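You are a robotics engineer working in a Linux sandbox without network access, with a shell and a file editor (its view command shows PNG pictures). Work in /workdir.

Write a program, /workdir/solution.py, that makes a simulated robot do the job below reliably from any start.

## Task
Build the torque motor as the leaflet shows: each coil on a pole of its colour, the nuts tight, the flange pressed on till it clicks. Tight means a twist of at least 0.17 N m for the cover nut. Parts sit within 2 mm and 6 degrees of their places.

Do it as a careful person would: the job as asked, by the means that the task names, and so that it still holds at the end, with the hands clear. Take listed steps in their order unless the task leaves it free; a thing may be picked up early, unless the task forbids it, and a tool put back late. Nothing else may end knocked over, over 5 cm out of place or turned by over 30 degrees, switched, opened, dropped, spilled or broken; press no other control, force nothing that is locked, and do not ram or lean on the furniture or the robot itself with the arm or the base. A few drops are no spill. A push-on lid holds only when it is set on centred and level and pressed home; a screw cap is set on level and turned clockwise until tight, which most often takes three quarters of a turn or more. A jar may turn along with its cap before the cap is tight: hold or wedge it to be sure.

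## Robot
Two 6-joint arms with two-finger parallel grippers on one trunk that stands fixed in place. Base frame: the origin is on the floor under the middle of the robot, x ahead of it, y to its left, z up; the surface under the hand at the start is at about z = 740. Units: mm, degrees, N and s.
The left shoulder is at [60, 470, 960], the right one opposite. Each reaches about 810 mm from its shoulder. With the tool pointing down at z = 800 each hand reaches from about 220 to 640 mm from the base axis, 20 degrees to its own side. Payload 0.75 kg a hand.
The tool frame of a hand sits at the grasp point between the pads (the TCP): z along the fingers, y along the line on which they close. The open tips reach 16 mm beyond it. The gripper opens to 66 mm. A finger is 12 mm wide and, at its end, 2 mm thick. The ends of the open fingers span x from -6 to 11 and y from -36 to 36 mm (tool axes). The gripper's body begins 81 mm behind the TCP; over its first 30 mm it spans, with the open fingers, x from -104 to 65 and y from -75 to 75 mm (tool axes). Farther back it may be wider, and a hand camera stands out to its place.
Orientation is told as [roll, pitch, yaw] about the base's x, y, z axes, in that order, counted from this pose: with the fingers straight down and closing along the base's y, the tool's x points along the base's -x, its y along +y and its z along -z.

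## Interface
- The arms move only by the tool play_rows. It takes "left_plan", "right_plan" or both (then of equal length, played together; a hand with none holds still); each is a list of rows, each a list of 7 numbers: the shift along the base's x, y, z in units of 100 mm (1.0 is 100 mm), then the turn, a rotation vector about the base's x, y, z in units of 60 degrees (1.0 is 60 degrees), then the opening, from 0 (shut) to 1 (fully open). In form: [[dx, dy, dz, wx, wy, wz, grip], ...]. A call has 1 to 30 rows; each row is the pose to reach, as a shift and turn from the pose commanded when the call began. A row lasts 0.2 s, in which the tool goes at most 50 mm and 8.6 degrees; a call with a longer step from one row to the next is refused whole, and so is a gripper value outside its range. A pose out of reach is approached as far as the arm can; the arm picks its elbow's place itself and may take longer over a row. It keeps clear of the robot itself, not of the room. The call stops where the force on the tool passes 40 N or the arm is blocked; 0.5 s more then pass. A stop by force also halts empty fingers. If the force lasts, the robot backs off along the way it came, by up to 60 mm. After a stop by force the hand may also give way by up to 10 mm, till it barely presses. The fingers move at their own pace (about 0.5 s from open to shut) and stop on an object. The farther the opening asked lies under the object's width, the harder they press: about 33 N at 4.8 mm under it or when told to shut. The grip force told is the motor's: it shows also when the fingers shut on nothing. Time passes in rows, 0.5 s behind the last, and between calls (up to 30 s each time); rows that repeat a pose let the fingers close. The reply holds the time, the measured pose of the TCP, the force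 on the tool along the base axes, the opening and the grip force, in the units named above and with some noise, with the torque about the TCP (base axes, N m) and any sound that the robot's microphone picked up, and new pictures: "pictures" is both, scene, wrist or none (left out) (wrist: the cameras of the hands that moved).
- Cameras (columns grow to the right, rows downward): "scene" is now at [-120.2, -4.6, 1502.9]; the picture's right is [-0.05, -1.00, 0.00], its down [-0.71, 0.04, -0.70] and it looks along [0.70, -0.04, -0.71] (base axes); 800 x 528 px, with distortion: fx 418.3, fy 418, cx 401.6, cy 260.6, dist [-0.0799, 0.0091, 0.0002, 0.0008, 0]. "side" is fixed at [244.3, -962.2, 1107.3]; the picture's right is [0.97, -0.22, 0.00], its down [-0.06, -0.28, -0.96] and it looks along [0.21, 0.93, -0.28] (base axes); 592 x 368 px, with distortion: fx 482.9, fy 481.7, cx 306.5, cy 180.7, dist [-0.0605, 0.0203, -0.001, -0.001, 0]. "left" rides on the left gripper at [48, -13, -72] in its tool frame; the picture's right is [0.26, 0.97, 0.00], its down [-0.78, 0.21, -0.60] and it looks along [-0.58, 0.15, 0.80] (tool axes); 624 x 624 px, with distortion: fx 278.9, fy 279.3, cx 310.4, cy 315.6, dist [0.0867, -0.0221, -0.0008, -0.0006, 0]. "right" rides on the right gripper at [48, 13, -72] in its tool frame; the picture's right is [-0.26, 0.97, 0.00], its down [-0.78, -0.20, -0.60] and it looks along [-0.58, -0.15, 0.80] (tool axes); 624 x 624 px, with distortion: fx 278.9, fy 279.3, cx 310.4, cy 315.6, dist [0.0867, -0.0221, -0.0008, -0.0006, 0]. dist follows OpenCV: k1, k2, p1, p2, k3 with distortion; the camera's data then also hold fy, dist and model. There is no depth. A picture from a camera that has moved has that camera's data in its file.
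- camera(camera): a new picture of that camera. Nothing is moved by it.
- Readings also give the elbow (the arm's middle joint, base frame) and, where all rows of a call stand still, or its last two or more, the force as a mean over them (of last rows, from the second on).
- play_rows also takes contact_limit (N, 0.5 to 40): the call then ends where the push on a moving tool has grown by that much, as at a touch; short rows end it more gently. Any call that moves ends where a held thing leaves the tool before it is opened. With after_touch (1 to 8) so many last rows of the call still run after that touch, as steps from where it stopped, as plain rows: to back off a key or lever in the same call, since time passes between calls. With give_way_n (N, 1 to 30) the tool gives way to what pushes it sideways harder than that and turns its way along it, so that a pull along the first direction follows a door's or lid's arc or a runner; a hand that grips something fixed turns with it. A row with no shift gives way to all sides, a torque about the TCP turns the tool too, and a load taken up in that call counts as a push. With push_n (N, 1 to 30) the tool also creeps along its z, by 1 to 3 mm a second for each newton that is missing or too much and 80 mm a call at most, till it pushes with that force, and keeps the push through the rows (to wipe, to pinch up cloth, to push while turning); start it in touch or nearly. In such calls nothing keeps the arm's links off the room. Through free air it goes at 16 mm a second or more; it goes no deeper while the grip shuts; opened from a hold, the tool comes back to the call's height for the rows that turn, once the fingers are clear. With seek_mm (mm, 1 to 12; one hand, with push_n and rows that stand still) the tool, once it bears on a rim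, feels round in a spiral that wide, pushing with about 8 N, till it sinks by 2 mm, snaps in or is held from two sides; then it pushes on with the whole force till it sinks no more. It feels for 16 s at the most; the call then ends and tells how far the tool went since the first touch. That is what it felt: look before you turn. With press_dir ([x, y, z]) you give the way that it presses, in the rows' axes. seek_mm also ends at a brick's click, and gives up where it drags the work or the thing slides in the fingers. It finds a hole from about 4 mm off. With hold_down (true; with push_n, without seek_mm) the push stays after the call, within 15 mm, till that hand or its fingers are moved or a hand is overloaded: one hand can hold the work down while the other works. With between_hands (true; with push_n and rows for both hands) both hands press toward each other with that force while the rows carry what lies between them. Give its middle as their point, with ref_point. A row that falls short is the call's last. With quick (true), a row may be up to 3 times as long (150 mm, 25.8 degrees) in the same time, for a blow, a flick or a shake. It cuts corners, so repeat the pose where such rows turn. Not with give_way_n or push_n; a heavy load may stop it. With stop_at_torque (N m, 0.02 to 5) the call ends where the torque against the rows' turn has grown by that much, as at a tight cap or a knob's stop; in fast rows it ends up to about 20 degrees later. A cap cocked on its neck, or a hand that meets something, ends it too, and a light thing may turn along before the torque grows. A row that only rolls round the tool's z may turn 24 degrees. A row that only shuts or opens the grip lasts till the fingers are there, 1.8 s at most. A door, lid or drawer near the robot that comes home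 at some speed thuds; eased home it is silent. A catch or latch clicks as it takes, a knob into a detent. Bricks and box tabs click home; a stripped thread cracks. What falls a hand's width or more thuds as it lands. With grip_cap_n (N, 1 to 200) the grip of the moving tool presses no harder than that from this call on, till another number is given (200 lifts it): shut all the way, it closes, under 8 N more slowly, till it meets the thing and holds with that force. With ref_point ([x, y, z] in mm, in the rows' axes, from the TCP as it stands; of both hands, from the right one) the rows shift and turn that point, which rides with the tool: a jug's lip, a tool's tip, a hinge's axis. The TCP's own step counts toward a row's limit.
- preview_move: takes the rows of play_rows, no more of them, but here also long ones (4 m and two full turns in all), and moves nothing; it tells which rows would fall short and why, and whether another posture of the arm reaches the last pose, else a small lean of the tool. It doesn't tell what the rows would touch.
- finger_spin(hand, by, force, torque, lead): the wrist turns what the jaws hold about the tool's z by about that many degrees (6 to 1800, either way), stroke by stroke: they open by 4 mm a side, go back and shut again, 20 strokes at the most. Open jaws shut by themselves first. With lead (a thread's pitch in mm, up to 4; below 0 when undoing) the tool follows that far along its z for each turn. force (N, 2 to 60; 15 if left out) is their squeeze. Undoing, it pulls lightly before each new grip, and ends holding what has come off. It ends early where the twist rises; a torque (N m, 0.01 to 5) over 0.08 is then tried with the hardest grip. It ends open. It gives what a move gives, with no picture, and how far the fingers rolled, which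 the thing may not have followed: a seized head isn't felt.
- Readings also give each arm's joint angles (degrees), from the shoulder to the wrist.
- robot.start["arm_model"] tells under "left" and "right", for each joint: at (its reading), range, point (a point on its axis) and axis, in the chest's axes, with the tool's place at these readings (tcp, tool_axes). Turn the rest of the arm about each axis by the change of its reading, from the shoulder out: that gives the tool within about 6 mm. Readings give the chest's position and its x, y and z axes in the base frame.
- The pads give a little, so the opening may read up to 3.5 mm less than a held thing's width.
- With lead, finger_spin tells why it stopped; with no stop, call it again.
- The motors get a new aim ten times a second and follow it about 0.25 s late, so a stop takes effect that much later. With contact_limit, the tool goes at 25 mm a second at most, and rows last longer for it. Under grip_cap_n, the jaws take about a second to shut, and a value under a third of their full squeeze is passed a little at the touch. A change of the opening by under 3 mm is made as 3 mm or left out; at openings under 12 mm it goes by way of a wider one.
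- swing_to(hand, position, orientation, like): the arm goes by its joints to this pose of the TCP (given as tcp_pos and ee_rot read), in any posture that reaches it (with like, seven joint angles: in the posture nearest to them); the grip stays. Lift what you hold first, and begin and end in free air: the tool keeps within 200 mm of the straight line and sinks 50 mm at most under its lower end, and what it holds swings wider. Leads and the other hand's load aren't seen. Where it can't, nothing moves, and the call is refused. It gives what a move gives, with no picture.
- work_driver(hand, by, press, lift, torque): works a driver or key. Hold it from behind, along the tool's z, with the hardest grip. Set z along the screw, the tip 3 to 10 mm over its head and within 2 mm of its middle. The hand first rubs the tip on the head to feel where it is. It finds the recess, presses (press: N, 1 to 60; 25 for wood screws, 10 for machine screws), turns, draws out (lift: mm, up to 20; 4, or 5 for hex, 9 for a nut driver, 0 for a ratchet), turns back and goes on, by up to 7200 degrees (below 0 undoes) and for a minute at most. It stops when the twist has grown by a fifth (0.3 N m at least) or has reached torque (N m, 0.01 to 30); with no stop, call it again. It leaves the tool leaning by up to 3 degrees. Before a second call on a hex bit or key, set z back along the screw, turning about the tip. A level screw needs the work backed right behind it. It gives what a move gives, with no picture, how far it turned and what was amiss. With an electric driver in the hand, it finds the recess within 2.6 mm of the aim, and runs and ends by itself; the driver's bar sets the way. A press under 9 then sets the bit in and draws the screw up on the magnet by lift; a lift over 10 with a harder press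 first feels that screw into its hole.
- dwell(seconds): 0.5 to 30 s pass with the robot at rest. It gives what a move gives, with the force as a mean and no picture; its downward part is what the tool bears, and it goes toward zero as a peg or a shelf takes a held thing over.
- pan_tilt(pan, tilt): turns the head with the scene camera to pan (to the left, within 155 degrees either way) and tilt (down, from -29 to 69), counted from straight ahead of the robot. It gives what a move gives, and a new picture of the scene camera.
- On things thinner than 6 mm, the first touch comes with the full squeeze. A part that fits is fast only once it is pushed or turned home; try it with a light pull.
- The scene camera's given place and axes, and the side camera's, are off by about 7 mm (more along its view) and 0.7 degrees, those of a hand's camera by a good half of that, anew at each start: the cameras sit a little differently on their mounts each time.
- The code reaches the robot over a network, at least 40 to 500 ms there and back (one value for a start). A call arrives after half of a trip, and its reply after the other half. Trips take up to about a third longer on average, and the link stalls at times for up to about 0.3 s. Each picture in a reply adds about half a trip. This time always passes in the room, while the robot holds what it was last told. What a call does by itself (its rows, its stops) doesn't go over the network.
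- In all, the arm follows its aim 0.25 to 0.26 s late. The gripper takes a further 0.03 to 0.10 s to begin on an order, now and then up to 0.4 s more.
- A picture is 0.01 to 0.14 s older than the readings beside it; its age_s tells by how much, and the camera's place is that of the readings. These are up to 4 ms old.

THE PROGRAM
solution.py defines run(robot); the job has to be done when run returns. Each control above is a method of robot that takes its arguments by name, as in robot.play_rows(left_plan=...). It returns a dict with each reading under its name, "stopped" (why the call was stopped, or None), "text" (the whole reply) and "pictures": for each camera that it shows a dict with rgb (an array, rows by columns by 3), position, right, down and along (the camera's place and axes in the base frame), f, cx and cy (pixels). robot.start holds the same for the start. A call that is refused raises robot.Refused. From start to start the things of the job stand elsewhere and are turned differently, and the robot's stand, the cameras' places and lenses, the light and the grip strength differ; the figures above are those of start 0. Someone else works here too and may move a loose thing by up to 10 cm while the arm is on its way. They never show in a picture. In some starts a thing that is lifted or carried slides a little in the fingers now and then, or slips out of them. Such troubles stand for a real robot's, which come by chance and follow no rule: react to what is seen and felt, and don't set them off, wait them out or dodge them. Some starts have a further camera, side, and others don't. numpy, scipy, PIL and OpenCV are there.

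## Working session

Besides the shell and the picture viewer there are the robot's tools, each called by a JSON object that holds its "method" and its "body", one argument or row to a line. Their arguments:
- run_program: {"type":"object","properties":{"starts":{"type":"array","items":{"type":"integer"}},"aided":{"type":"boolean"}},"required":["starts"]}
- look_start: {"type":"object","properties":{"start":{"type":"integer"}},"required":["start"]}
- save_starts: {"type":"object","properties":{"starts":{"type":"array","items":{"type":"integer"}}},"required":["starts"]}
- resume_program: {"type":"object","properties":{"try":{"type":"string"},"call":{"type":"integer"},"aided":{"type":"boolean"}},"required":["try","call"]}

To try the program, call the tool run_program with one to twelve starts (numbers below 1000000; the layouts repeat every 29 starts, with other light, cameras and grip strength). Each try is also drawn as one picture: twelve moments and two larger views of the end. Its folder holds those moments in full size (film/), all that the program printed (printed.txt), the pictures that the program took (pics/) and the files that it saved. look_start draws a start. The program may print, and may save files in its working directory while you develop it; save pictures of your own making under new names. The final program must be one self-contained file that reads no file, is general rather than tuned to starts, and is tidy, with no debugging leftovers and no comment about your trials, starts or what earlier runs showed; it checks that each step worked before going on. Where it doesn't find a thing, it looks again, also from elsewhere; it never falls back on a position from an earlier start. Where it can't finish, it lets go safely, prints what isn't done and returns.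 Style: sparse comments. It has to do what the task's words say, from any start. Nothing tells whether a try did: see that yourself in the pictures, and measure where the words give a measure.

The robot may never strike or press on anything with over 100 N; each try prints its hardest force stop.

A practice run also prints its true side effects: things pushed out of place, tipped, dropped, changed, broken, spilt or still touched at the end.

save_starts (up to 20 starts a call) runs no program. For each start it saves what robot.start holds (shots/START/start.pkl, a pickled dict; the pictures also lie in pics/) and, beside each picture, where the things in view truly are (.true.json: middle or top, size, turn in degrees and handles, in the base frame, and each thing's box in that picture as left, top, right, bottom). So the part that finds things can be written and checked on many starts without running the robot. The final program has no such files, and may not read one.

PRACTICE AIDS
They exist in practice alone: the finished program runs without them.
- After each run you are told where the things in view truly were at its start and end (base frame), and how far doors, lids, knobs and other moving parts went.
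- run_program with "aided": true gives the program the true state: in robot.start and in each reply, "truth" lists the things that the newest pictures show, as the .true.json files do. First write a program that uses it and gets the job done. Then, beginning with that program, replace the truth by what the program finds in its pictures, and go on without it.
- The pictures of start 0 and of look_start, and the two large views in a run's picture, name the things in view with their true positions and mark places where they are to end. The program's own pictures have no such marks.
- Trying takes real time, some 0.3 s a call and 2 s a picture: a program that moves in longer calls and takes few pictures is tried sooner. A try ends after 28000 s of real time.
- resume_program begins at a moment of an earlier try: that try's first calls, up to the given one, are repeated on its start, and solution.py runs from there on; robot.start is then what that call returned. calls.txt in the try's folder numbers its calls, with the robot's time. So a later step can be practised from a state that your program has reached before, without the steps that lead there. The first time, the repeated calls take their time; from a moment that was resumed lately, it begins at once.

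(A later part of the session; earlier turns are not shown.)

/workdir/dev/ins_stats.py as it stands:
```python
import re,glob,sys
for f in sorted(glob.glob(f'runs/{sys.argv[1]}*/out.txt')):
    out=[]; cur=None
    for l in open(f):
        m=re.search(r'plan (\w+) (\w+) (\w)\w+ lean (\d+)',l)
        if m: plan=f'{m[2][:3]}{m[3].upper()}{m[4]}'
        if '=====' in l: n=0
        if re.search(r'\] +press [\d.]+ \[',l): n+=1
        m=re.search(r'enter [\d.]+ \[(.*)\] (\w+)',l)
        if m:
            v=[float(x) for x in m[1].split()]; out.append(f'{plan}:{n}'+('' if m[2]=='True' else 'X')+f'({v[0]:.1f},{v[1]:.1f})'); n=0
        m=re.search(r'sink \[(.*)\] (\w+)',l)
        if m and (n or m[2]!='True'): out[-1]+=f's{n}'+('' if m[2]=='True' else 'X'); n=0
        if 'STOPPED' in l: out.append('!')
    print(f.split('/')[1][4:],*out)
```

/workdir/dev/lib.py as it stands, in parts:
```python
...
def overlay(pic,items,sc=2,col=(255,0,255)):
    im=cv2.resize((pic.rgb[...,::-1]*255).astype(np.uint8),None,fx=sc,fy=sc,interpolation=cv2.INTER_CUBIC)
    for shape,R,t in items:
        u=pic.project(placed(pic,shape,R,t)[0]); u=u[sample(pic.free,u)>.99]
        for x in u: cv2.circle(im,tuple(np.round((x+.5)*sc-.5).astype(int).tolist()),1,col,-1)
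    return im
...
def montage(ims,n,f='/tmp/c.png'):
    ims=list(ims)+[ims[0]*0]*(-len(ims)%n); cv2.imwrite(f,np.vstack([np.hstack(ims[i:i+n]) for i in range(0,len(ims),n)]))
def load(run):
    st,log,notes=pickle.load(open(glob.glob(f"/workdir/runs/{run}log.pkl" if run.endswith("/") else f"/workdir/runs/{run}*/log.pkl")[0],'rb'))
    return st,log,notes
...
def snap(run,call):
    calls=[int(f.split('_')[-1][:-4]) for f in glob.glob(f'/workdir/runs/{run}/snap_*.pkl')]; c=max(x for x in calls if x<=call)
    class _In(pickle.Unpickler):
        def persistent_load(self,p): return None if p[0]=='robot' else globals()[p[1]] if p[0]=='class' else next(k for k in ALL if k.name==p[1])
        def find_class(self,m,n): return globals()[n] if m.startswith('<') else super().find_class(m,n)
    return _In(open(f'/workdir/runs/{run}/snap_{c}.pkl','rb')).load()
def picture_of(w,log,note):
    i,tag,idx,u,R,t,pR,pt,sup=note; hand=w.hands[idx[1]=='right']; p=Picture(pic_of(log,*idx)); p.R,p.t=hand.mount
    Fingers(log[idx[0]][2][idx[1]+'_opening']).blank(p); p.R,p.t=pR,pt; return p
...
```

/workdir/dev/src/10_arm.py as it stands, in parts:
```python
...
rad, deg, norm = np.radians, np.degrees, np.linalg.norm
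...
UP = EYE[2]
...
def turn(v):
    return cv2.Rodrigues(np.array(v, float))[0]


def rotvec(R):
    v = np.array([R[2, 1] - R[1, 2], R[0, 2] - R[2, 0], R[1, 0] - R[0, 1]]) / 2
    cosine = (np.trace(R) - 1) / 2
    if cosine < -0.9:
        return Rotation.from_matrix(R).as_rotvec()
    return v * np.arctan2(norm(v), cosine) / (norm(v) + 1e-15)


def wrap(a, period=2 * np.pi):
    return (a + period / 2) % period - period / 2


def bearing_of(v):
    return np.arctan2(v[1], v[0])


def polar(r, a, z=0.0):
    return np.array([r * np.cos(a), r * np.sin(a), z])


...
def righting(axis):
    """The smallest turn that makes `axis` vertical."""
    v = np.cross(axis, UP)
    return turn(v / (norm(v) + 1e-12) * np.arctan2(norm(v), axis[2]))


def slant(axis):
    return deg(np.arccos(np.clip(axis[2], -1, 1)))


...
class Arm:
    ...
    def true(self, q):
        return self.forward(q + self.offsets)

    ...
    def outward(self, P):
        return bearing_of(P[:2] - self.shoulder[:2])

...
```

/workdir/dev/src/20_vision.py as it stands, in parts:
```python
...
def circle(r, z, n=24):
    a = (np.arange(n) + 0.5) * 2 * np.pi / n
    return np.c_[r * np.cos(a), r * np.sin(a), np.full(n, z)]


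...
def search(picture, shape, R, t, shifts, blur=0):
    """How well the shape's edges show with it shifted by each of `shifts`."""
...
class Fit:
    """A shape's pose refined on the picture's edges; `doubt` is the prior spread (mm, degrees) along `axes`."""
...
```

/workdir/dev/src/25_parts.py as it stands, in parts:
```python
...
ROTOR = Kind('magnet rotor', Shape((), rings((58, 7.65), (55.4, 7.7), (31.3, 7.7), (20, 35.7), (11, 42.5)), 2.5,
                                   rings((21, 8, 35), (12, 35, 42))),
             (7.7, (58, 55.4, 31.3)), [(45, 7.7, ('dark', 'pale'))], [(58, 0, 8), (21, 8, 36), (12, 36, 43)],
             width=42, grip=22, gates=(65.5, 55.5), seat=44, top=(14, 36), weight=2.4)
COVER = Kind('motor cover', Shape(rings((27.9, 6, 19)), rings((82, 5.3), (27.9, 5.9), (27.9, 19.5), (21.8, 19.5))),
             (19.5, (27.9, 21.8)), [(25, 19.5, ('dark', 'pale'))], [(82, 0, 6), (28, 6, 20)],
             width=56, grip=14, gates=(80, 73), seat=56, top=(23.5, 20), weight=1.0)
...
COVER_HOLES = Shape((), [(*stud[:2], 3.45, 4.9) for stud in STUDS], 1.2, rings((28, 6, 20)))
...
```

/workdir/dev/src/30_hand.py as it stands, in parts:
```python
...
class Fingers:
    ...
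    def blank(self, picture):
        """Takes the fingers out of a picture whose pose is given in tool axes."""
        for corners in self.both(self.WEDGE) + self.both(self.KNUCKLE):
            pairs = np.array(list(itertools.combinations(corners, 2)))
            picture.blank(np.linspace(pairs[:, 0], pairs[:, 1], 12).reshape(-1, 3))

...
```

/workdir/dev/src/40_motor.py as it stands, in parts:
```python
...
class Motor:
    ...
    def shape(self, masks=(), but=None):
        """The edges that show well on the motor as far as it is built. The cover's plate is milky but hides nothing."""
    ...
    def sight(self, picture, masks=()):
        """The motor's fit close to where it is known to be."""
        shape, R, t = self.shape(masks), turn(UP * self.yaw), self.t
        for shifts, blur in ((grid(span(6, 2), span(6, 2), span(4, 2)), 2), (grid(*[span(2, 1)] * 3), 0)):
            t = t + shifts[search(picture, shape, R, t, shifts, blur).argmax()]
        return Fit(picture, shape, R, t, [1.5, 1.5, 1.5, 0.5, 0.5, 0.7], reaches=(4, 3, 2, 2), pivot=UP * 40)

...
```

View /tmp/c.png

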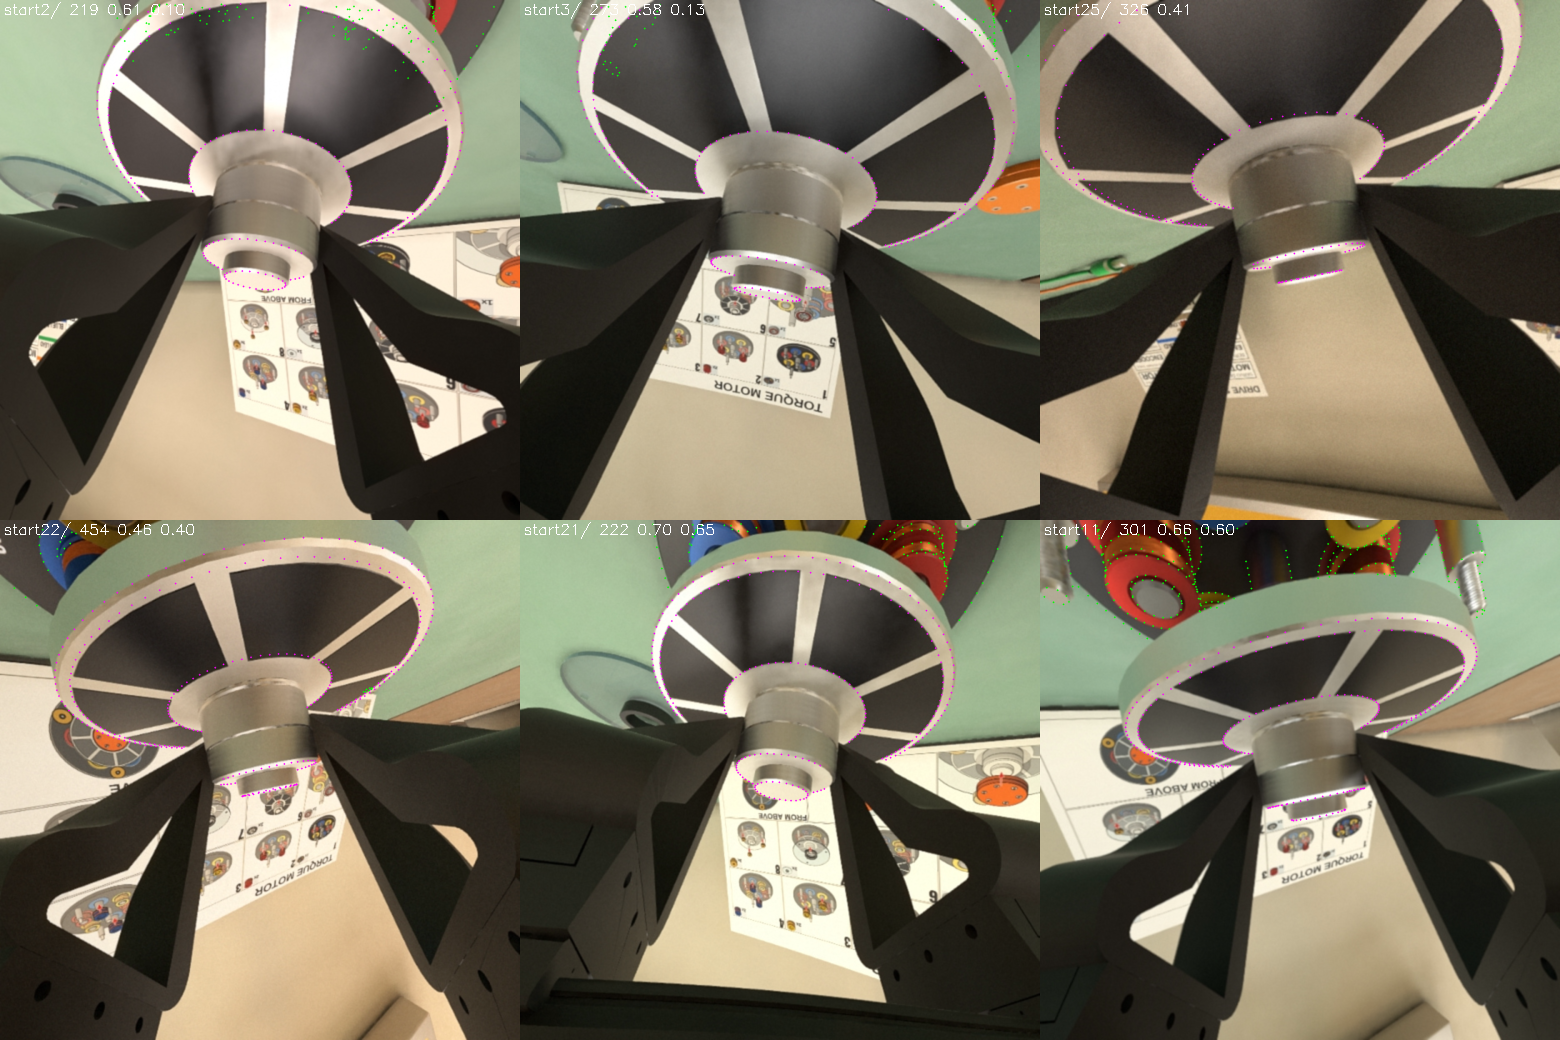

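```bash
cd /workdir && cat > /tmp/a.py <<'E'
exec(open('/workdir/dev/lib.py').read())
import re
for s in (0,2,3,9,11,14,15,19,21,22,25,28):
    run=f'023_start{s}'; st,log,notes=load(run+'/')
    calls=sorted(int(f.split('_')[-1][:-4]) for f in glob.glob(f'/workdir/runs/{run}/snap_*.pkl'))
    out=[]; W={}
    for k,n in enumerate(notes):
        if n[1].startswith('held') and k+1<len(notes) and notes[k+1][1].startswith('sight') and notes[k+1][0]==n[0]:
            m=notes[k+1]; c=max(x for x in calls if x<=n[0])
            if c in W: continue
            W[c]=w=snap(run,c); d=m[5]-w.motor.t
            out.append(f"{n[1].split()[-1][:3]}{n[2][1][0].upper()}({d[0]:.1f},{d[1]:.1f},{d[2]:.1f}|{deg(wrap(bearing_of(m[4][:,0])-w.motor.yaw)):.1f})")
    print(s,*out)
E
python /tmp/a.py
```

```text
0 coiR(-0.3,-0.1,0.3|-0.0) coiL(0.4,0.1,0.1|0.2) coiL(-0.5,0.0,0.3|0.0) coiR(0.2,0.3,-0.1|0.1) coiR(0.4,0.0,0.2|-0.1) coiL(-0.3,-0.6,0.4|-0.0) beaL(-0.1,0.2,-0.0|0.0) rotR(0.3,0.3,0.3|-0.3) covR(-0.1,-0.1,-0.4|0.1) nutR(-0.0,0.6,0.6|-0.1) nutL(0.2,-0.3,-0.1|-0.1) nutR(0.0,0.1,-0.0|-0.3) flaR(-1.9,-0.6,-0.3|-0.4)
2 coiL(0.3,0.2,0.0|0.0) coiL(-0.3,-0.2,-0.6|0.0) coiL(-0.2,0.0,-0.3|-0.0) coiL(-0.0,0.1,-0.4|-0.1) coiL(-0.4,0.1,-0.3|-0.0) coiL(0.3,-0.0,-0.1|-0.0) beaL(0.1,-0.3,-0.3|0.1) rotL(6.0,-4.8,3.4|0.1) rotL(8.2,-4.8,3.0|-0.2) rotL(5.5,-5.0,3.0|-0.3) rotL(4.2,-4.1,4.3|0.2)
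3 coiL(-0.1,0.0,0.2|-0.0) coiR(-0.8,-0.8,0.7|-0.0) coiL(-0.1,0.1,0.1|-0.0) coiL(0.3,0.1,-0.1|0.1) coiL(-0.1,-0.0,0.3|0.0) coiL(0.0,-0.1,-0.2|0.1) beaL(0.4,-0.1,0.3|-0.0) rotL(6.1,3.7,1.7|0.2) rotL(3.2,3.2,4.3|-0.2) rotL(5.0,0.6,1.7|-0.4) rotL(7.0,-4.4,3.6|0.3)
9 coiR(-0.0,-0.4,0.4|-0.0) coiR(0.4,-0.4,0.5|-0.1) coiR(-0.2,-0.4,0.1|-0.1) coiR(0.3,0.2,0.6|-0.0) coiR(-0.2,-0.4,0.2|-0.1) coiR(0.2,-0.2,0.4|-0.1) beaR(-0.0,-0.1,0.3|-0.0) rotR(-0.2,-0.2,-0.5|0.0) covR(0.0,0.4,-0.3|0.3) nutR(0.2,0.2,0.5|0.1) nutR(-0.3,0.9,0.6|0.9) nutR(-0.3,-0.7,-0.0|-0.1) flaR(-1.0,-0.3,0.2|0.3)
11 coiR(-0.4,0.2,0.5|0.0) coiL(0.8,-0.0,0.5|0.2) coiL(0.1,0.0,0.9|0.1) coiR(0.1,0.3,0.2|0.0) coiR(-0.1,0.4,0.4|-0.0) coiL(0.3,-0.3,0.5|0.2) beaL(0.1,-0.4,0.4|0.1) rotR(1.0,0.5,0.6|-0.2) covR(0.0,0.7,-0.2|0.1) nutR(0.5,0.2,0.1|0.1) nutL(0.9,-0.2,-0.5|-0.7) nutR(0.2,0.6,-0.4|-1.0) flaL(-0.4,-0.6,-0.1|-1.3)
14 coiL(-1.0,0.4,0.4|0.0) coiL(0.1,-1.5,1.0|0.1) coiL(0.3,-0.2,0.1|0.0) coiL(-1.0,-0.2,0.7|0.1) coiL(-0.1,0.3,0.3|0.1) coiL(-0.1,-0.5,0.6|-0.1) beaL(0.1,0.0,0.4|0.0) rotR(0.2,0.4,0.0|0.2) covR(-0.1,-0.2,-0.7|0.2) nutR(0.3,0.1,0.2|0.4) nutL(-0.2,-2.2,0.4|-0.7) nutL(-0.0,1.8,-0.5|0.1) flaL(-0.4,0.3,-0.2|0.0)
15 coiR(0.0,-0.1,0.4|-0.1) coiR(-0.0,-0.1,0.2|-0.0) coiR(-0.2,-0.0,0.4|-0.0) coiL(-0.6,1.3,0.9|0.3) coiL(-0.4,0.9,0.3|0.7) coiR(-0.2,0.4,0.8|0.3) beaR(-0.4,0.2,0.3|0.3) rotR(-0.1,0.8,0.4|0.0) covR(-0.5,0.0,-0.3|-0.0) nutL(-0.3,0.6,0.2|0.2) nutR(0.2,-0.0,0.0|0.1) nutR(-0.3,0.0,0.0|0.6) flaR(0.5,0.1,-0.2|-0.1)
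19 coiR(-0.2,0.9,0.3|-0.0) coiL(-2.1,2.3,0.3|0.2) coiR(-0.6,-0.4,0.1|-0.0) coiR(-0.3,1.1,0.1|-0.1) coiR(-0.4,-0.4,-0.3|0.1) coiR(0.1,0.9,-0.1|0.1) beaR(0.0,0.2,-0.3|-0.0) rotR(-0.2,0.1,0.0|0.2) covR(-0.1,0.2,-0.8|0.0) nutR(-0.2,0.7,0.4|-0.2) nutR(-1.4,-1.6,-0.3|1.2) nutR(0.6,1.6,-0.0|0.3) flaR(-0.6,-0.2,-0.2|-0.5)
21 coiL(0.3,-0.7,0.3|0.1) coiL(-0.8,-1.3,0.8|-0.1) coiL(-0.3,0.3,-0.1|0.0) coiL(-0.2,0.1,0.2|0.0) coiL(-0.1,0.1,-0.1|0.0) coiL(0.1,-0.9,0.5|-0.0) beaL(0.1,0.1,-0.1|0.0) rotL(0.7,0.3,0.5|-0.1) covR(-0.9,0.9,0.4|-0.3) nutL(0.6,-0.0,0.3|-0.6) nutL(-1.2,0.6,0.0|0.1) nutL(0.1,1.0,0.3|-0.7) flaL(0.0,0.5,-0.1|-0.2)
22 coiR(0.4,0.7,0.3|0.0) coiR(-1.0,-1.6,0.9|-0.2) coiR(-0.7,-0.2,-0.4|0.1) coiR(-0.1,-0.2,0.1|-0.1) coiR(-0.2,-0.4,-0.2|0.0) coiL(-1.3,0.2,0.1|-0.2) beaR(-0.3,-0.4,-0.2|-0.2) rotR(3.8,-0.6,-5.1|0.1) covR(-0.4,0.1,-0.5|0.2) nutR(-1.4,-1.3,-0.2|-0.2) nutR(0.7,-0.1,-0.6|-0.7) nutR(1.5,0.2,-0.8|-0.1) flaR(0.2,-0.4,-0.3|-0.4)
25 coiL(-0.0,0.6,0.5|0.2) coiL(-0.5,-0.7,-0.0|-0.2) coiR(-0.1,1.1,0.8|-0.0) coiL(0.6,-0.1,0.7|0.2) coiL(0.0,-0.1,-0.1|-0.0) coiR(0.1,-0.5,-0.3|-0.0) beaL(0.2,0.3,-0.1|0.1) rotR(8.5,5.9,0.5|0.0) rotR(8.2,5.9,3.9|0.0) rotR(5.1,2.1,3.0|-0.0)
28 coiL(-0.3,0.2,0.6|0.0) coiR(-0.1,-0.2,-0.3|0.0) coiL(-0.2,-0.2,-0.1|0.1) coiL(0.0,-0.7,0.6|-0.1) coiL(-0.0,0.0,0.5|0.0) coiL(0.2,-0.5,0.3|0.0) beaL(0.1,-0.3,0.5|0.0) rotR(0.5,0.6,0.5|0.1) covR(0.2,-0.2,-0.5|0.0) covR(0.1,0.1,-0.3|0.3) nutL(0.1,0.2,0.5|-0.5) nutR(0.3,0.7,-0.1|0.1) nutL(0.6,0.8,-0.0|0.2) flaL(0.4,0.2,0.1|-0.4)
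```

```bash
cd /workdir && python dev/ins_stats.py 023
```

```text
start0 coiR0:1(-0.2,-0.4) coiL28:8(0.2,-0.1) coiL22:9(0.3,-0.7) coiR0:2(-0.1,0.1) coiR16:1(-0.1,0.1) coiL40:2(0.1,0.2) ! beaL34:9(0.6,-0.9) rotR8:1(-0.2,-0.3) rotR8:1(-0.0,-0.7) ! ! covR0:2(-2.1,-0.6) covR0:2(-1.6,-0.7) nutR16:18(-0.3,-0.2) ! ! ! nutL16:1(0.6,0.1) ! ! nutR22:1(-0.4,-0.3) ! ! ! flaR50:2(0.3,0.1)
start11 coiR22:2(0.3,-0.0) coiL45:2(0.3,-0.3) coiL28:20(-0.6,-0.7) coiR34:10(1.1,0.5) coiR16:1(0.4,0.0) coiL45:2(0.2,0.0) beaL40:2(0.4,-1.3) rotR50:1(-0.2,-0.2) rotR50:19(-0.5,-0.3) covR28:1(-1.3,0.3) covR28:2(-1.5,-0.2) nutR45:9(-0.8,-0.6) ! ! ! ! nutL28:2(-0.4,1.2) ! ! ! nutR8:2(-0.8,0.2) ! ! ! flaL40:2(-0.1,0.3)
start14 coiL28:9(0.2,0.0) coiL34:2(0.2,0.0) coiL22:6(-0.3,0.4) coiL40:8(0.5,-0.3) coiL16:2(0.1,-0.2) coiL40:2(-0.1,0.3) beaL28:8(0.5,-0.1) rotR45:2(-1.0,-0.7) rotR45:18(-0.1,-0.5) covR34:2(0.4,-0.8) covR34:9(0.3,0.0) nutR34:2(-1.2,-1.6) ! ! ! nutL22:1(-0.0,0.1) ! ! ! nutL22:2(-1.2,0.6) ! ! ! flaL28:8(-0.7,1.1)
start15 coiR22:2(0.2,0.2) coiR45:2(0.2,0.2) coiR22:2(-0.0,-0.3) coiL45:18(-1.0,0.5) coiL45:1(0.0,-0.1) coiR40:1(-0.2,-0.1) beaR34:12(0.4,1.1) rotR50:1(-0.3,-0.7) rotR50:19(0.3,-0.6) covR34:2(0.2,-1.0) covR34:13(0.5,0.9) nutL50:6(-1.1,-0.1) ! ! ! nutR28:11(1.6,3.1) ! ! ! nutR22:5(1.7,-2.8) ! ! ! flaR34:2(-0.5,-0.5)
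start19 coiR40:2(-0.2,-0.0) coiL45:8(-0.2,0.3) coiR16:2(0.4,-0.1) coiR16:2(-0.3,-0.1) coiR0:2(0.1,-0.2) coiR0:9(0.3,0.1) beaR0:2(-0.3,-0.2) rotR0:1(-0.2,-0.8) rotR0:2(-0.2,-0.5) covR0:1(-0.2,-0.9) covR0:2(-0.3,-0.8) nutR8:1(-0.4,-0.8) ! ! ! nutR16:1(-0.0,-0.6) ! ! ! nutR22:7(0.2,-0.8) ! ! flaR0:2(-0.5,-0.6)
start2 coiL0:2(0.2,0.2) coiL16:7(0.7,0.2) coiL0:2(0.1,0.1) coiL16:2(0.5,0.1) coiL0:1(0.1,0.1) coiL8:2(0.7,-0.3) beaL16:2(0.4,-0.0)
start21 coiL22:2(0.0,0.1) coiL40:2(-0.2,-0.6) coiL8:1(0.2,0.3) coiL34:11(0.1,-0.4) coiL16:2(0.5,-0.3) coiL28:2(0.0,-0.1) beaL22:2(0.3,-0.4) rotL34:2(0.3,0.4) rotL34:2(0.2,-0.1) covR50:1(-0.5,0.2) covR50:18(0.7,-0.4) nutL34:7(-0.4,1.2) ! ! ! nutL28:2(0.1,0.8) ! ! ! nutL0:2(0.1,-0.1) ! ! ! flaL22:7(-0.5,0.5)
start22 coiR28:11(0.9,0.1) coiR45:2(0.2,-0.4) coiR34:2(0.1,-0.2) coiR50:11(0.6,0.8) ! ! coiR40:10(-0.2,0.2) coiL50:4(0.3,0.1) ! ! ! ! beaR40:18(-0.0,-0.3) rotR50:2(-0.7,-0.8) rotR50:7(-1.9,0.7) covR45:19(-1.4,0.0) ! covR45:18(-0.7,-0.7) nutR50:1(-0.3,-0.3) ! ! ! ! ! ! ! nutR50:18(1.3,-1.0) ! ! ! nutR16:2(-0.6,1.0) ! ! ! flaR40:2(-0.1,0.2)
start25 coiL28:11(0.8,-0.4) ! coiL50:9(-0.4,0.2) ! ! ! coiR34:2(-0.7,-0.5) coiL40:2(-0.4,0.1) coiL28:2(0.1,0.0) coiR34:2(-0.1,-0.0) beaL40:12(1.6,-0.3)
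start28 coiL16:2(0.2,-0.2) coiR8:2(0.8,0.1) ! coiL8:2(0.0,0.2) coiL28:2(0.2,-0.3) coiL16:2(0.2,0.2) coiL22:1(-0.0,0.6) beaL16:10(0.5,-0.6) rotR34:1(-1.9,0.6) rotR34:9(0.1,-0.1) covR22:1(-1.0,0.4) covR22:24X(2.2,0.9) covR22:1(-0.6,0.3) covR22:24X(1.9,1.1) covR22:2(-0.7,-0.5) covR22:24X(2.3,0.9) covR22:2(0.3,-0.2) covR22:16(-0.4,-0.1) nutL28:6(-0.3,1.6) ! ! ! nutR0:1(-0.2,0.6) ! ! nutL0:2(0.2,0.6) ! ! ! flaL16:2(-0.5,-0.2)
start3 coiL0:11(0.2,-0.7) coiR40:2(0.0,-0.3) coiL0:1(0.4,0.3) coiL16:9(0.0,0.3) coiL8:2(0.2,0.0) coiL22:2(-0.1,-0.3) beaL0:8(0.4,-0.4)
start9 coiR8:2(0.6,-0.1) coiR22:2(0.1,0.4) coiR16:8(-0.2,-0.2) coiR22:2(-0.2,0.2) coiR8:2(0.3,-0.4) coiR28:10(-0.2,0.2) beaR16:7(0.5,0.8) rotR28:2(-1.2,0.4) rotR28:9(0.5,-0.5) covR22:5(0.7,-2.6) covR22:2(0.4,-0.3) nutR34:8(-1.2,-1.6) ! ! ! nutR16:1(-0.8,-1.0) ! ! ! nutR34:7(-0.3,-1.5) ! ! flaR22:2(0.3,0.1)
```

```bash
cd /workdir && cat > /tmp/a.py <<'E'
exec(open('/workdir/dev/lib.py').read())
def blank_part(p,kind,R,t):
    for r,z0,z1 in kind.body:
        if r<80: p.blank(t+np.vstack([circle(r+1,z0-.5,72),circle(r+1,z1+.5,72)])@R.T)
for s in (0,2,3,9,11,14,15,19,21,22,25,28):
    run=f'023_start{s}'; st,log,notes=load(run+'/'); out=[]
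    for k,n in enumerate(notes):
        if n[1]=='held magnet rotor' and notes[k+1][1].startswith('sight') and notes[k+1][0]==n[0]:
            w=snap(run,n[0]); p=picture_of(w,log,n); rs=[]
            for reaches in ((4,3,2,2),(10,7,5,3,2,2),(10,7,5,3,3)):
                f=Fit(p,ROTOR.shape,n[4],n[5],[1.5,1.5,1.5,3,3,.01],reaches=reaches,pivot=UP*22); rs.append(f'{f.support:.2f}')
            blank_part(p,ROTOR,f.R,f.t); m=w.motor
            a=m.sight(p); b=Fit(p,m.shape(),turn(UP*m.yaw),m.t,[.7,.7,.7,.2,.2,.3],pivot=UP*40)
            print(s,n[0],*rs,'dt',f.t-n[5],'tilt',round(slant(f.R[:,2]),1),round(slant(n[4][:,2]),1),'| search',a.t-m.t,f'{a.support:.2f}/{a.count}','| tight',b.t-m.t,f'{b.support:.2f}/{b.count}')
            out.append(1)
            if len(out)>1: break
E
python /tmp/a.py
```

```text
0 269 0.84 0.84 0.80 dt [ 0.05  0.02 -0.02] tilt 0.5 0.4 | search [ 0.07  0.18 -0.12] 0.78/85 | tight [ 0.07  0.16 -0.17] 0.79/80
0 271 0.84 0.84 0.79 dt [0.02 0.01 0.02] tilt 0.5 0.5 | search [-0.02  0.35 -0.04] 0.73/91 | tight [-0.07  0.34 -0.18] 0.75/92
2 219 0.61 0.63 0.64 dt [ 0.02 -0.02 -0.  ] tilt 0.4 0.4 | search [-2.  2. -2.] 0.00/0 | tight [0. 0. 0.] 0.00/0
2 263 0.59 0.55 0.57 dt [ 0.    0.03 -0.02] tilt 0.6 0.4 | search [ 4.84 -4.02  3.79] 0.43/14 | tight [0. 0. 0.] 0.00/0
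3 273 0.58 0.58 0.58 dt [-0.01 -0.   -0.01] tilt 0.3 0.3 | search [-6.   -1.87  3.08] 0.33/12 | tight [0. 0. 0.] 0.00/0
3 322 0.61 0.60 0.61 dt [ 0.   -0.    0.01] tilt 0.4 0.4 | search [ 0. -1.  0.] 0.00/0 | tight [0. 0. 0.] 0.00/0
9 369 0.71 0.70 0.70 dt [ 0.01 -0.01 -0.01] tilt 0.5 0.5 | search [-0.23 -0.16 -0.39] 0.72/133 | tight [-0.16 -0.14 -0.29] 0.70/134
9 371 0.71 0.70 0.69 dt [-0.01 -0.02  0.01] tilt 0.4 0.4 | search [ 0.24 -0.06  0.04] 0.69/150 | tight [ 0.2  -0.06 -0.01] 0.73/150
11 301 0.66 0.67 0.66 dt [-0.01 -0.01  0.01] tilt 0.4 0.4 | search [0.99 0.54 0.7 ] 0.61/232 | tight [ 0.75  0.7  -0.  ] 0.34/234
11 303 0.69 0.70 0.69 dt [-0.   -0.01 -0.01] tilt 0.2 0.2 | search [0.81 0.55 0.68] 0.53/224 | tight [ 0.51  0.08 -0.64] 0.24/225
14 255 0.60 0.59 0.59 dt [-0.01 -0.   -0.  ] tilt 0.4 0.3 | search [ 2.71  0.32 -4.04] 0.53/43 | tight [ 0.22  0.31 -0.07] 0.67/42
14 257 0.58 0.59 0.58 dt [-0.01 -0.01  0.  ] tilt 0.4 0.4 | search [ 0.44  0.23 -0.4 ] 0.68/59 | tight [ 0.37  0.23 -0.37] 0.68/59
15 288 0.62 0.61 0.61 dt [ 0.02 -0.01 -0.02] tilt 0.6 0.6 | search [-0.02  0.83  0.32] 0.58/175 | tight [-0.11  0.76  0.32] 0.58/173
15 290 0.65 0.64 0.63 dt [ 0.02 -0.01 -0.03] tilt 0.2 0.3 | search [-0.07  0.6   0.1 ] 0.60/163 | tight [-0.2   0.58  0.09] 0.66/163
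19 301 0.87 0.87 0.86 dt [0.01 0.01 0.02] tilt 0.0 0.0 | search [-0.2   0.1  -0.03] 0.89/72 | tight [-0.22  0.09 -0.09] 0.89/72
19 303 0.86 0.86 0.85 dt [0.01 0.01 0.02] tilt 0.0 0.0 | search [-0.12  0.31 -0.17] 0.94/79 | tight [-0.12  0.31 -0.16] 0.94/79
21 222 0.69 0.70 0.71 dt [-0.    0.    0.02] tilt 0.3 0.3 | search [ 0.65  0.55 -0.68] 0.65/93 | tight [ 0.63  0.52 -0.63] 0.67/93
21 224 0.71 0.71 0.72 dt [-0.01 -0.    0.03] tilt 0.1 0.1 | search [0.73 0.54 0.14] 0.52/128 | tight [ 0.75  0.39 -0.07] 0.56/129
22 452 0.46 0.48 0.45 dt [ 0.01  0.01 -0.01] tilt 0.3 0.3 | search [-0.79 -0.23 -1.18] 0.57/37 | tight [-0.44 -0.3  -0.41] 0.53/36
22 454 0.46 0.46 0.44 dt [ 0.01  0.   -0.01] tilt 0.2 0.2 | search [ 2.84  0.07 -4.49] 0.42/24 | tight [-0.09  0.03 -0.12] 0.32/22
25 369 0.64 0.63 0.64 dt [-0.01 -0.    0.  ] tilt 0.5 0.5 | search [-8. -8. -6.] 0.00/0 | tight [0. 0. 0.] 0.00/0
25 411 0.66 0.65 0.67 dt [-0.   -0.01  0.01] tilt 0.3 0.3 | search [-8. -8. -6.] 0.00/0 | tight [0. 0. 0.] 0.00/0
28 283 0.73 0.73 0.74 dt [0.   0.   0.03] tilt 0.9 0.9 | search [ 0.79  0.57 -0.16] 0.57/159 | tight [ 0.5   0.37 -0.4 ] 0.48/159
28 285 0.72 0.72 0.72 dt [-0.    0.    0.02] tilt 0.6 0.6 | search [ 0.88  0.55 -0.59] 0.58/155 | tight [ 0.97  0.62 -0.36] 0.59/155
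```

```bash
cd /workdir && awk '/===== motor cover/{f=1} /===== cover nut/{f=0} f' runs/023_start28/out.txt | grep -vE "    press|find|map" | cut -c1-190 | sed 's/  */ /g' | head -64
```

```text
[348 544s] ===== motor cover
[348 544s] plan motor cover right lean 22 take 20 give 50 cost 15.2 [ 552.62 -367.02] seat [0. 0. 0.] cpu 0.2
[350 551s] locate motor cover t [ 550.53 -366.3 739.66] tilt [-0.19 0.02] yaw 17.0 sup 0.88/235 ([557.0, -363.0, 750.0], 107.0, 0)
[350 551s] plan motor cover right lean 22 take 30 give 43 cost 15.6 [ 550.53 -366.3 ] seat [0. 0. 0.] cpu 0.2
[351 553s] settle 1.0 0 [-1.47 -0.23 -2.43] [-0.37 0.07 -0.09]
[353 555s] settle 0.2 1 [-0.16 0.03 0.27] [0.2 0.06 0.14]
[357 563s] held motor cover t [457.92 21.49 841.66] tilt [0.62 0.5 ] yaw 31.3 sup 0.82/188 ([464.0, 23.0, 852.0], 121.0, 1)
[357 563s] sight motor stator t [459.33 19.33 739.48] tilt [-0.13 -0.04] yaw 30.3 sup 0.65/306 ([465.0, 22.0, 776.0], -90.0, 0)
[359 565s] held motor cover t [457.76 22.32 828.32] tilt [0.56 0.5 ] yaw 30.6 sup 0.84/188 ([464.0, 24.0, 838.0], 120.0, 1)
[359 565s] sight motor stator t [459.04 19.41 739.54] tilt [-0.12 0.01] yaw 30.0 sup 0.65/311 ([465.0, 22.0, 776.0], -90.0, 0)
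[369 574s] settle 1.4 10 [-0.55 0.2 1. ] [0.23 0.39 0.34]
[369 574s] hover 80 [ 0.11 0.64 83.51] 
[370 576s] enter 80 [-1.02 0.38 74.28] True
[378 583s] settle 1.2 8 [0.01 0.69 0.41] [0.24 0.2 0.28]
[378 583s] hover 73 [ 0.89 0.81 75.91] 
[381 586s] settle 0.8 1 [ 0.04 -0.18 -1.24] [-0.01 0.2 -0.26]
[381 586s] hover 73 [-1.58 -0.74 74.25] 
[392 598s] feel 73 [ 2.08 0.46 73.58] 
[395 600s] settle 0.7 3 [0.1 0.28 0.66] [-0.17 0.5 0.1 ]
[395 600s] hover 73 [-1.29 -0.38 76.15] 
[406 612s] feel 73 [ 2.22 0.89 73.33] 
[406 612s] enter 73 [ 2.22 0.89 73.33] False
[408 614s] held motor cover t [457.73 19.94 826.87] tilt [ 0.11 -0.45] yaw 30.0 sup 0.84/188 ([463.0, 22.0, 836.0], 120.0, 0)
[408 614s] sight motor stator t [459.74 19.56 739.97] tilt [-0.04 -0.12] yaw 30.0 sup 0.66/308 ([465.0, 22.0, 776.0], -90.0, 0)
[418 623s] settle 0.9 10 [-0.44 0.16 -0.08] [-0.02 -0.24 -0.16]
[418 623s] hover 80 [ 0.19 0.55 82.42] 
[419 624s] enter 80 [-0.57 0.31 76.84] True
[422 627s] settle 0.9 3 [-0.2 -0.24 -1.38] [-0.15 -0.19 -0.1 ]
[422 627s] hover 73 [ 0.23 0.1 74.12] 
[426 631s] settle 0.8 2 [-0.27 -0.22 -1.17] [-0.31 -0.07 0.04]
[426 631s] hover 73 [-1.86 -0.62 74.33] 
[437 643s] feel 73 [ 2.3 0.95 72.68] 
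[439 645s] settle 0.7 2 [-0.14 -0.26 -1.06] [-0.3 0.47 0.18]
[439 645s] hover 73 [-1.76 -0.72 74.44] 
[450 656s] feel 73 [ 1.9 1.15 72.77] 
[450 656s] enter 73 [ 1.9 1.15 72.77] False
[452 658s] held motor cover t [459.32 20.74 827.38] tilt [ 0.48 -0.92] yaw 30.0 sup 0.82/188 ([465.0, 23.0, 837.0], 120.0, 1)
[452 658s] sight motor stator t [459.3 19.44 739.95] tilt [-0.14 -0.04] yaw 30.0 sup 0.65/306 ([465.0, 22.0, 776.0], -90.0, 0)
[454 660s] settle 0.8 2 [ 0.17 -0.44 -0.57] [-0.28 -0.19 0.03]
[454 660s] hover 80 [ 0.42 -0.27 81.92] 
[456 662s] enter 80 [-0.66 -0.53 75.97] True
[457 663s] settle 0.7 1 [-0.01 -0.25 0.15] [-0.49 -0.21 0.08]
[457 663s] hover 73 [ 0.39 -0. 75.65] 
[464 669s] settle 0.7 5 [ 0.05 0.15 -0.86] [ 0.22 -0.49 0.08]
[464 669s] hover 73 [-1.4 -0.46 74.64] 
[475 681s] feel 73 [ 2.39 0.52 72.83] 
[476 682s] settle 0.6 1 [-0.12 -0.19 -0.89] [-0.16 0.39 -0.04]
[476 682s] hover 73 [-1.72 -0.68 74.61] 
[487 694s] feel 73 [ 2.31 0.89 72.69] 
[487 694s] enter 73 [ 2.31 0.89 72.69] False
[488 695s] TROUBLE Trouble the motor cover did not go on
[491 702s] held motor cover t [ 551.2 -366.28 759.32] tilt [-0.12 -0.14] yaw 17.5 sup 0.87/189 ([558.0, -363.0, 769.0], 108.0, 0)
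[510 735s] sight motor stator t [451.48 11.15 734. ] tilt [0. 0.] yaw 30.2 sup 0.00/0 ([465.0, 22.0, 776.0], -90.0, 0)
[510 735s] TROUBLE Trouble the motor is not where it was
[521 754s] ===== motor cover
[521 754s] plan motor cover right lean 22 take 40 give 53 cost 16.6 [ 552.92 -368.07] seat [0. 0. 0.] cpu 0.2
[524 764s] locate motor cover t [ 553.14 -369.37 739.98] tilt [-0.21 -0.12] yaw 107.5 sup 0.89/235 ([559.0, -366.0, 750.0], 108.0, 0)
[524 764s] plan motor cover right lean 22 take 10 give 53 cost 15.1 [ 553.14 -369.37] seat [0. 0. 0.] cpu 0.2
[526 770s] locate motor cover t [ 553.09 -369.7 739.53] tilt [-0.18 -0.1 ] yaw 107.5 sup 0.80/235 ([559.0, -366.0, 750.0], 108.0, 0)
[527 772s] settle 0.5 0 [ 0.76 -0.02 0.42] [ 0.16 -0.09 -0.07]
[529 774s] settle 0.9 1 [-0.57 -0.76 -0.01] [-0.1 0.27 -0.15]
[533 782s] held motor cover t [457.1 18.82 841.53] tilt [-0.25 0.32] yaw 149.9 sup 0.83/186 ([463.0, 21.0, 851.0], 150.0, 0)
[533 782s] sight motor stator t [459.59 19.02 739.73] tilt [-0.14 -0.04] yaw 30.5 sup 0.70/320 ([465.0, 22.0, 776.0], -90.0, 0)
[535 784s] held motor cover t [458.37 20.01 827.53] tilt [-0.42 0.25] yaw 150.4 sup 0.80/186 ([464.0, 22.0, 837.0], 151.0, 0)
```

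```bash
cd /workdir && cat > /tmp/a.py <<'E'
exec(open('/workdir/dev/lib.py').read())
def prof(run,a,b,side,kind,gauge=None):
    st,log,notes=load(run+'/'); w=snap(run,a); h=w.hands[side=='right']
    held=[n for n in notes if n[1]=='held '+kind.name and n[0]<=a][-1]; sg=[n for n in notes if n[1].startswith('sight') and n[0]==held[0]][0]
    q,off,_=log[held[0]-1][3][side=='right']; h.offsets=off; P,R,_=h.true(q); hR,ht=R.T@held[4],(held[5]-P)@R
    out=polar(1,h.outward(sg[5])); A=np.array([out,np.cross(UP,out),UP])
    for i in range(a,b):
        q=log[i-1][3][side=='right'][0]; P,R,_=h.true(q); t=P+R@ht-sg[5]; Rr=R@hR
        print(i,A@t,'tilt',A[:2]@deg(rotvec(righting(Rr[:,2]).T)),f'yaw {deg(wrap(bearing_of(Rr[:,0])-bearing_of(sg[4][:,0]),rad(120))):.2f}',(A@np.array(log[i-1][2][side+'_force'])).round())
np.set_printoptions(precision=1)
prof('023_start28',376,407,'right',COVER)
print(); prof('023_start28',545,572,'right',COVER)
E
python /tmp/a.py
```

```text
376 [ 1.7  0.6 74.7] tilt [ 0.1 -0.3] yaw 0.23 [18.  0. -1.]
377 [-0.5  0.4 74.2] tilt [0.1 0.2] yaw 0.19 [-4.  1. -8.]
378 [ 1.3  0.5 75.9] tilt [ 0.1 -0.2] yaw 0.21 [-15.  -0.  -4.]
379 [ 1.   0.3 73.5] tilt [ 0.1 -0. ] yaw 0.20 [-12.  -0.   4.]
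380 [ 1.7  0.3 73.4] tilt [-0.  -0.2] yaw 0.27 [-23.  -2.   7.]
381 [-1.6 -0.  74.3] tilt [-0. -0.] yaw -0.32 [32.  0. -6.]
382 [-1.6  0.4 73.5] tilt [0. 0.] yaw -0.32 [-20.  -1.   4.]
383 [-0.3  1.9 73.5] tilt [-0. -0.] yaw 1.41 [-25.  -2.   3.]
384 [-0.1 -0.5 73.4] tilt [ 0.1 -0.1] yaw -0.95 [-23.  -0.   2.]
385 [ 0.9  1.  73.5] tilt [ 0.  -0.2] yaw -0.11 [ 1. -1.  6.]
386 [ 0.6 -0.3 73.3] tilt [ 0.1 -0.1] yaw 1.82 [-20.   1.   2.]
387 [ 1.2  0.4 73.3] tilt [-0.1 -0.3] yaw -1.13 [-5. -2.  4.]
388 [ 0.9 -0.6 73.4] tilt [ 0.  -0.1] yaw 0.30 [-23.   1.   1.]
389 [ 1.4  0.8 73.5] tilt [ 0.  -0.1] yaw 1.37 [-0. -1.  6.]
390 [ 1.8 -0.8 73.5] tilt [ 0.2 -0.2] yaw -0.82 [-15.   1.   4.]
391 [ 2.5  0.  73.6] tilt [ 0.1 -0.2] yaw -0.36 [-9. -1.  5.]
392 [ 2.2 -0.2 73.6] tilt [0.3 0.1] yaw 1.50 [-25.   1.   4.]
393 [-1.  -0.3 75.4] tilt [0.3 0.2] yaw 0.03 [29. -0. -7.]
394 [-2.  -0.1 76.9] tilt [0.1 0.5] yaw -0.00 [-13.  -1.  -4.]
395 [-1.2  0.2 76.2] tilt [0.1 0.3] yaw 0.04 [19. -0. -1.]
396 [-1.6  0.3 73.2] tilt [0.1 0.3] yaw 0.10 [-15.  -1.   2.]
397 [-1.4  0.9 73.3] tilt [0.  0.3] yaw 0.69 [-18.  -2.   5.]
398 [-0.4 -1.  73.2] tilt [ 0. -0.] yaw -0.77 [-18.   1.   4.]
399 [ 0.1 -0.4 73.5] tilt [ 0.  -0.1] yaw -0.70 [-20.  -3.   4.]
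400 [ 1.5 -0.  73.3] tilt [0. 0.] yaw 1.48 [-26.   1.   3.]
401 [ 2.3  0.7 73.4] tilt [-0.1 -0.3] yaw -1.71 [-9. -3.  6.]
402 [ 2.4  0.  73.4] tilt [ 0.  -0.1] yaw -0.11 [-29.   1.   5.]
403 [ 2.6  0.4 73.5] tilt [-0.  0.] yaw 0.49 [-20.  -2.   6.]
404 [ 2.6  0.1 73.3] tilt [0. 0.] yaw -0.80 [-4.  1.  7.]
405 [ 2.7  0.3 73.4] tilt [ 0. -0.] yaw -0.79 [-13.  -3.   6.]
406 [ 2.5  0.1 73.3] tilt [0.1 0.3] yaw 1.28 [-22.   1.   4.]

545 [ 0.4 -0.2 76.6] tilt [-0.1  0.9] yaw 0.25 [-4.  0.  2.]
546 [ 1.1  0.3 73.8] tilt [0.  0.5] yaw 0.11 [26. -0. -6.]
547 [ 1.1  0.2 74.2] tilt [0.  0.5] yaw 0.02 [ 9. -1. -7.]
548 [ 0.7  0.2 74.4] tilt [0.  0.5] yaw 0.02 [27.  0. -6.]
549 [ 1.1  0.1 72.7] tilt [0.  0.7] yaw -0.06 [-30.   1.   4.]
550 [ 1.5  0.4 72.9] tilt [0.2 0.8] yaw -0.32 [-8.  1.  7.]
551 [-1.8 -0.1 74.9] tilt [-0.   0.4] yaw 0.01 [31. -0. -5.]
552 [-2.1  0.3 74.7] tilt [0.  0.1] yaw 0.05 [11.  0.  2.]
553 [-1.9  1.1 73.7] tilt [-0.1 -0. ] yaw 1.08 [ 4. -2.  3.]
554 [-1.  -0.9 73.6] tilt [-0.2 -0.2] yaw -1.40 [4. 1. 2.]
555 [-0.4  1.4 73. ] tilt [-0.5 -0.5] yaw -0.20 [ 5. -2.  3.]
556 [-0.3  1.3 72.8] tilt [-0.2 -0.6] yaw 0.92 [3. 2. 5.]
557 [ 0.8  0.5 72.8] tilt [-0.6 -0.8] yaw -1.06 [ 7. -2.  4.]
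558 [ 0.6  0.5 72.6] tilt [-0.5 -0.8] yaw -0.25 [3. 1. 4.]
559 [ 0.4  1.4 71.8] tilt [-0.3 -0.8] yaw 0.35 [-11.  -0.   4.]
560 [ 0.3 -0.3 71.2] tilt [-0.  -0.8] yaw -0.99 [-18.   1.   2.]
561 [ 0.9  0.5 70.8] tilt [-0.1 -0.9] yaw -0.41 [-2. -2.  5.]
562 [ 0.9  0.4 70.9] tilt [ 0.6 -1. ] yaw -0.11 [-17.   2.   7.]
563 [ 0.5 -0.5 80. ] tilt [ 0.2 -0.2] yaw 0.49 [-17.  -0.  -4.]
564 [ 1.3 -0.1 80.4] tilt [ 0.4 -0.4] yaw 0.05 [ 2.  0. -2.]
565 [ 0.5  0.2 78.3] tilt [ 0.5 -0.3] yaw 0.01 [-6. -0.  1.]
566 [-0.3 -0.2 76.5] tilt [ 0.4 -0.1] yaw 0.06 [14. -0. -2.]
567 [-0.4 -0.2 76.4] tilt [ 0.4 -0.1] yaw 0.06 [14. -0. -1.]
568 [-1.1 -0.2 74.6] tilt [ 0.4 -0. ] yaw 0.06 [19. -0. -2.]
569 [-1.1  0.1 74.8] tilt [ 0.4 -0.1] yaw 0.08 [11. -0. -7.]
570 [-0.4  0.3 73.4] tilt [ 0.4 -0.2] yaw 0.07 [ 5. -0.  4.]
571 [-0.6  1.2 71.6] tilt [ 0.4 -0.2] yaw 0.36 [-15.  -1.   2.]
```

```bash
cd /workdir && cat > /tmp/a.py <<'E'
exec(open('/workdir/dev/lib.py').read())
import re
ims=[]
for s in (0,9,11,14,15,19,21,22,28):
    run=f'023_start{s}'; st,log,notes=load(run+'/'); lines=open(f'runs/{run}/out.txt').read().splitlines(); seen=0
    for n in notes:
        if n[1] in('locate motor cover','held motor cover'):
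            l=[l for l in lines if l.startswith(f'[{n[0]} ') and n[1] in l][0]; m=re.search(r'\], (-?[\d.]+), \d+\)',l)
            if not m: continue
            w=snap(run,n[0]); p=picture_of(w,log,n); R0=n[4]@turn(UP*(rad(float(m[1]))-bearing_of(n[4][:,0])))
            yaws=np.arange(-60,60,.5); sc=np.array([search(p,COVER_HOLES,R0@turn(UP*rad(y)),n[5],np.zeros((1,3)))[0] for y in yaws]); k=sc.argmax(); rest=np.where(np.abs(yaws)>6,sc,-1)
            print(s,n[0],n[1][:4],f'best {yaws[k]} {sc[k]:.2f} true {sc[np.abs(yaws)<=2].max():.2f} other {yaws[rest.argmax()]} {rest.max():.2f}')
            if (s==28 and n[0] in(350,357,526)) or (s in(21,22,0) and not seen): ims.append(cv2.resize(overlay(p,[(COVER_HOLES,R0,n[5])]),(520,520),interpolation=cv2.INTER_AREA))
            seen+=1
            if seen>3 and s!=28: break
montage(ims,3)
E
rm -f /tmp/c.png; python /tmp/a.py
```

```text
0 337 loca best -0.5 0.46 true 0.46 other 32.5 0.06
0 345 held best -0.5 0.39 true 0.39 other -6.5 0.08
0 347 held best -1.0 0.41 true 0.41 other 16.0 0.08
9 402 loca best 0.5 0.07 true 0.07 other 57.5 0.04
9 404 loca best 0.5 0.33 true 0.33 other -49.0 0.06
9 411 held best 0.0 0.31 true 0.31 other 6.5 0.08
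9 413 held best 0.5 0.33 true 0.33 other 6.5 0.10
11 350 loca best -0.5 0.22 true 0.22 other 6.5 0.05
11 352 loca best -0.5 0.27 true 0.27 other -6.5 0.05
11 359 held best -0.5 0.25 true 0.25 other 40.5 0.19
11 361 held best -0.5 0.19 true 0.19 other 53.5 0.18
14 297 loca best -0.5 0.17 true 0.17 other 55.5 0.04
14 300 loca best -0.5 0.23 true 0.23 other -46.0 0.04
14 306 held best -1.0 0.13 true 0.13 other -36.5 0.11
14 308 held best -31.0 0.20 true 0.16 other -31.0 0.20
15 344 loca best -1.0 0.26 true 0.26 other -6.5 0.05
15 346 loca best -1.0 0.26 true 0.26 other -6.5 0.06
15 352 held best 0.0 0.24 true 0.24 other -45.5 0.14
15 354 held best -0.5 0.26 true 0.26 other -14.0 0.17
19 322 loca best 0.0 0.25 true 0.25 other -23.5 0.06
19 324 loca best 0.0 0.33 true 0.33 other 8.5 0.07
19 330 held best 0.0 0.30 true 0.30 other -47.5 0.09
19 332 held best 0.5 0.23 true 0.23 other 52.0 0.07
21 251 loca best 0.0 0.20 true 0.20 other -53.0 0.09
21 254 loca best 0.5 0.31 true 0.31 other -8.0 0.09
21 260 held best -39.5 0.13 true 0.01 other -39.5 0.13
21 262 held best -30.5 0.13 true 0.00 other -30.5 0.13
22 490 loca best 0.5 0.20 true 0.20 other 35.0 0.07
22 493 loca best 1.0 0.22 true 0.22 other 7.0 0.07
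22 500 held best -34.0 0.11 true 0.00 other -34.0 0.11
22 502 held best 38.5 0.06 true 0.00 other 38.5 0.06
28 350 loca best 30.0 0.04 true 0.01 other 30.0 0.04
28 357 held best -51.5 0.11 true 0.00 other -51.5 0.11
28 359 held best 49.0 0.12 true 0.00 other 49.0 0.12
28 408 held best 52.0 0.11 true 0.00 other 52.0 0.11
28 452 held best 56.5 0.11 true 0.00 other 56.5 0.11
28 491 held best -27.5 0.05 true 0.00 other -27.5 0.05
28 524 loca best -0.5 0.15 true 0.15 other -27.0 0.05
28 526 loca best -0.5 0.16 true 0.16 other 55.0 0.03
28 533 held best 30.5 0.12 true 0.09 other 30.5 0.12
28 535 held best 10.0 0.10 true 0.09 other 10.0 0.10
```

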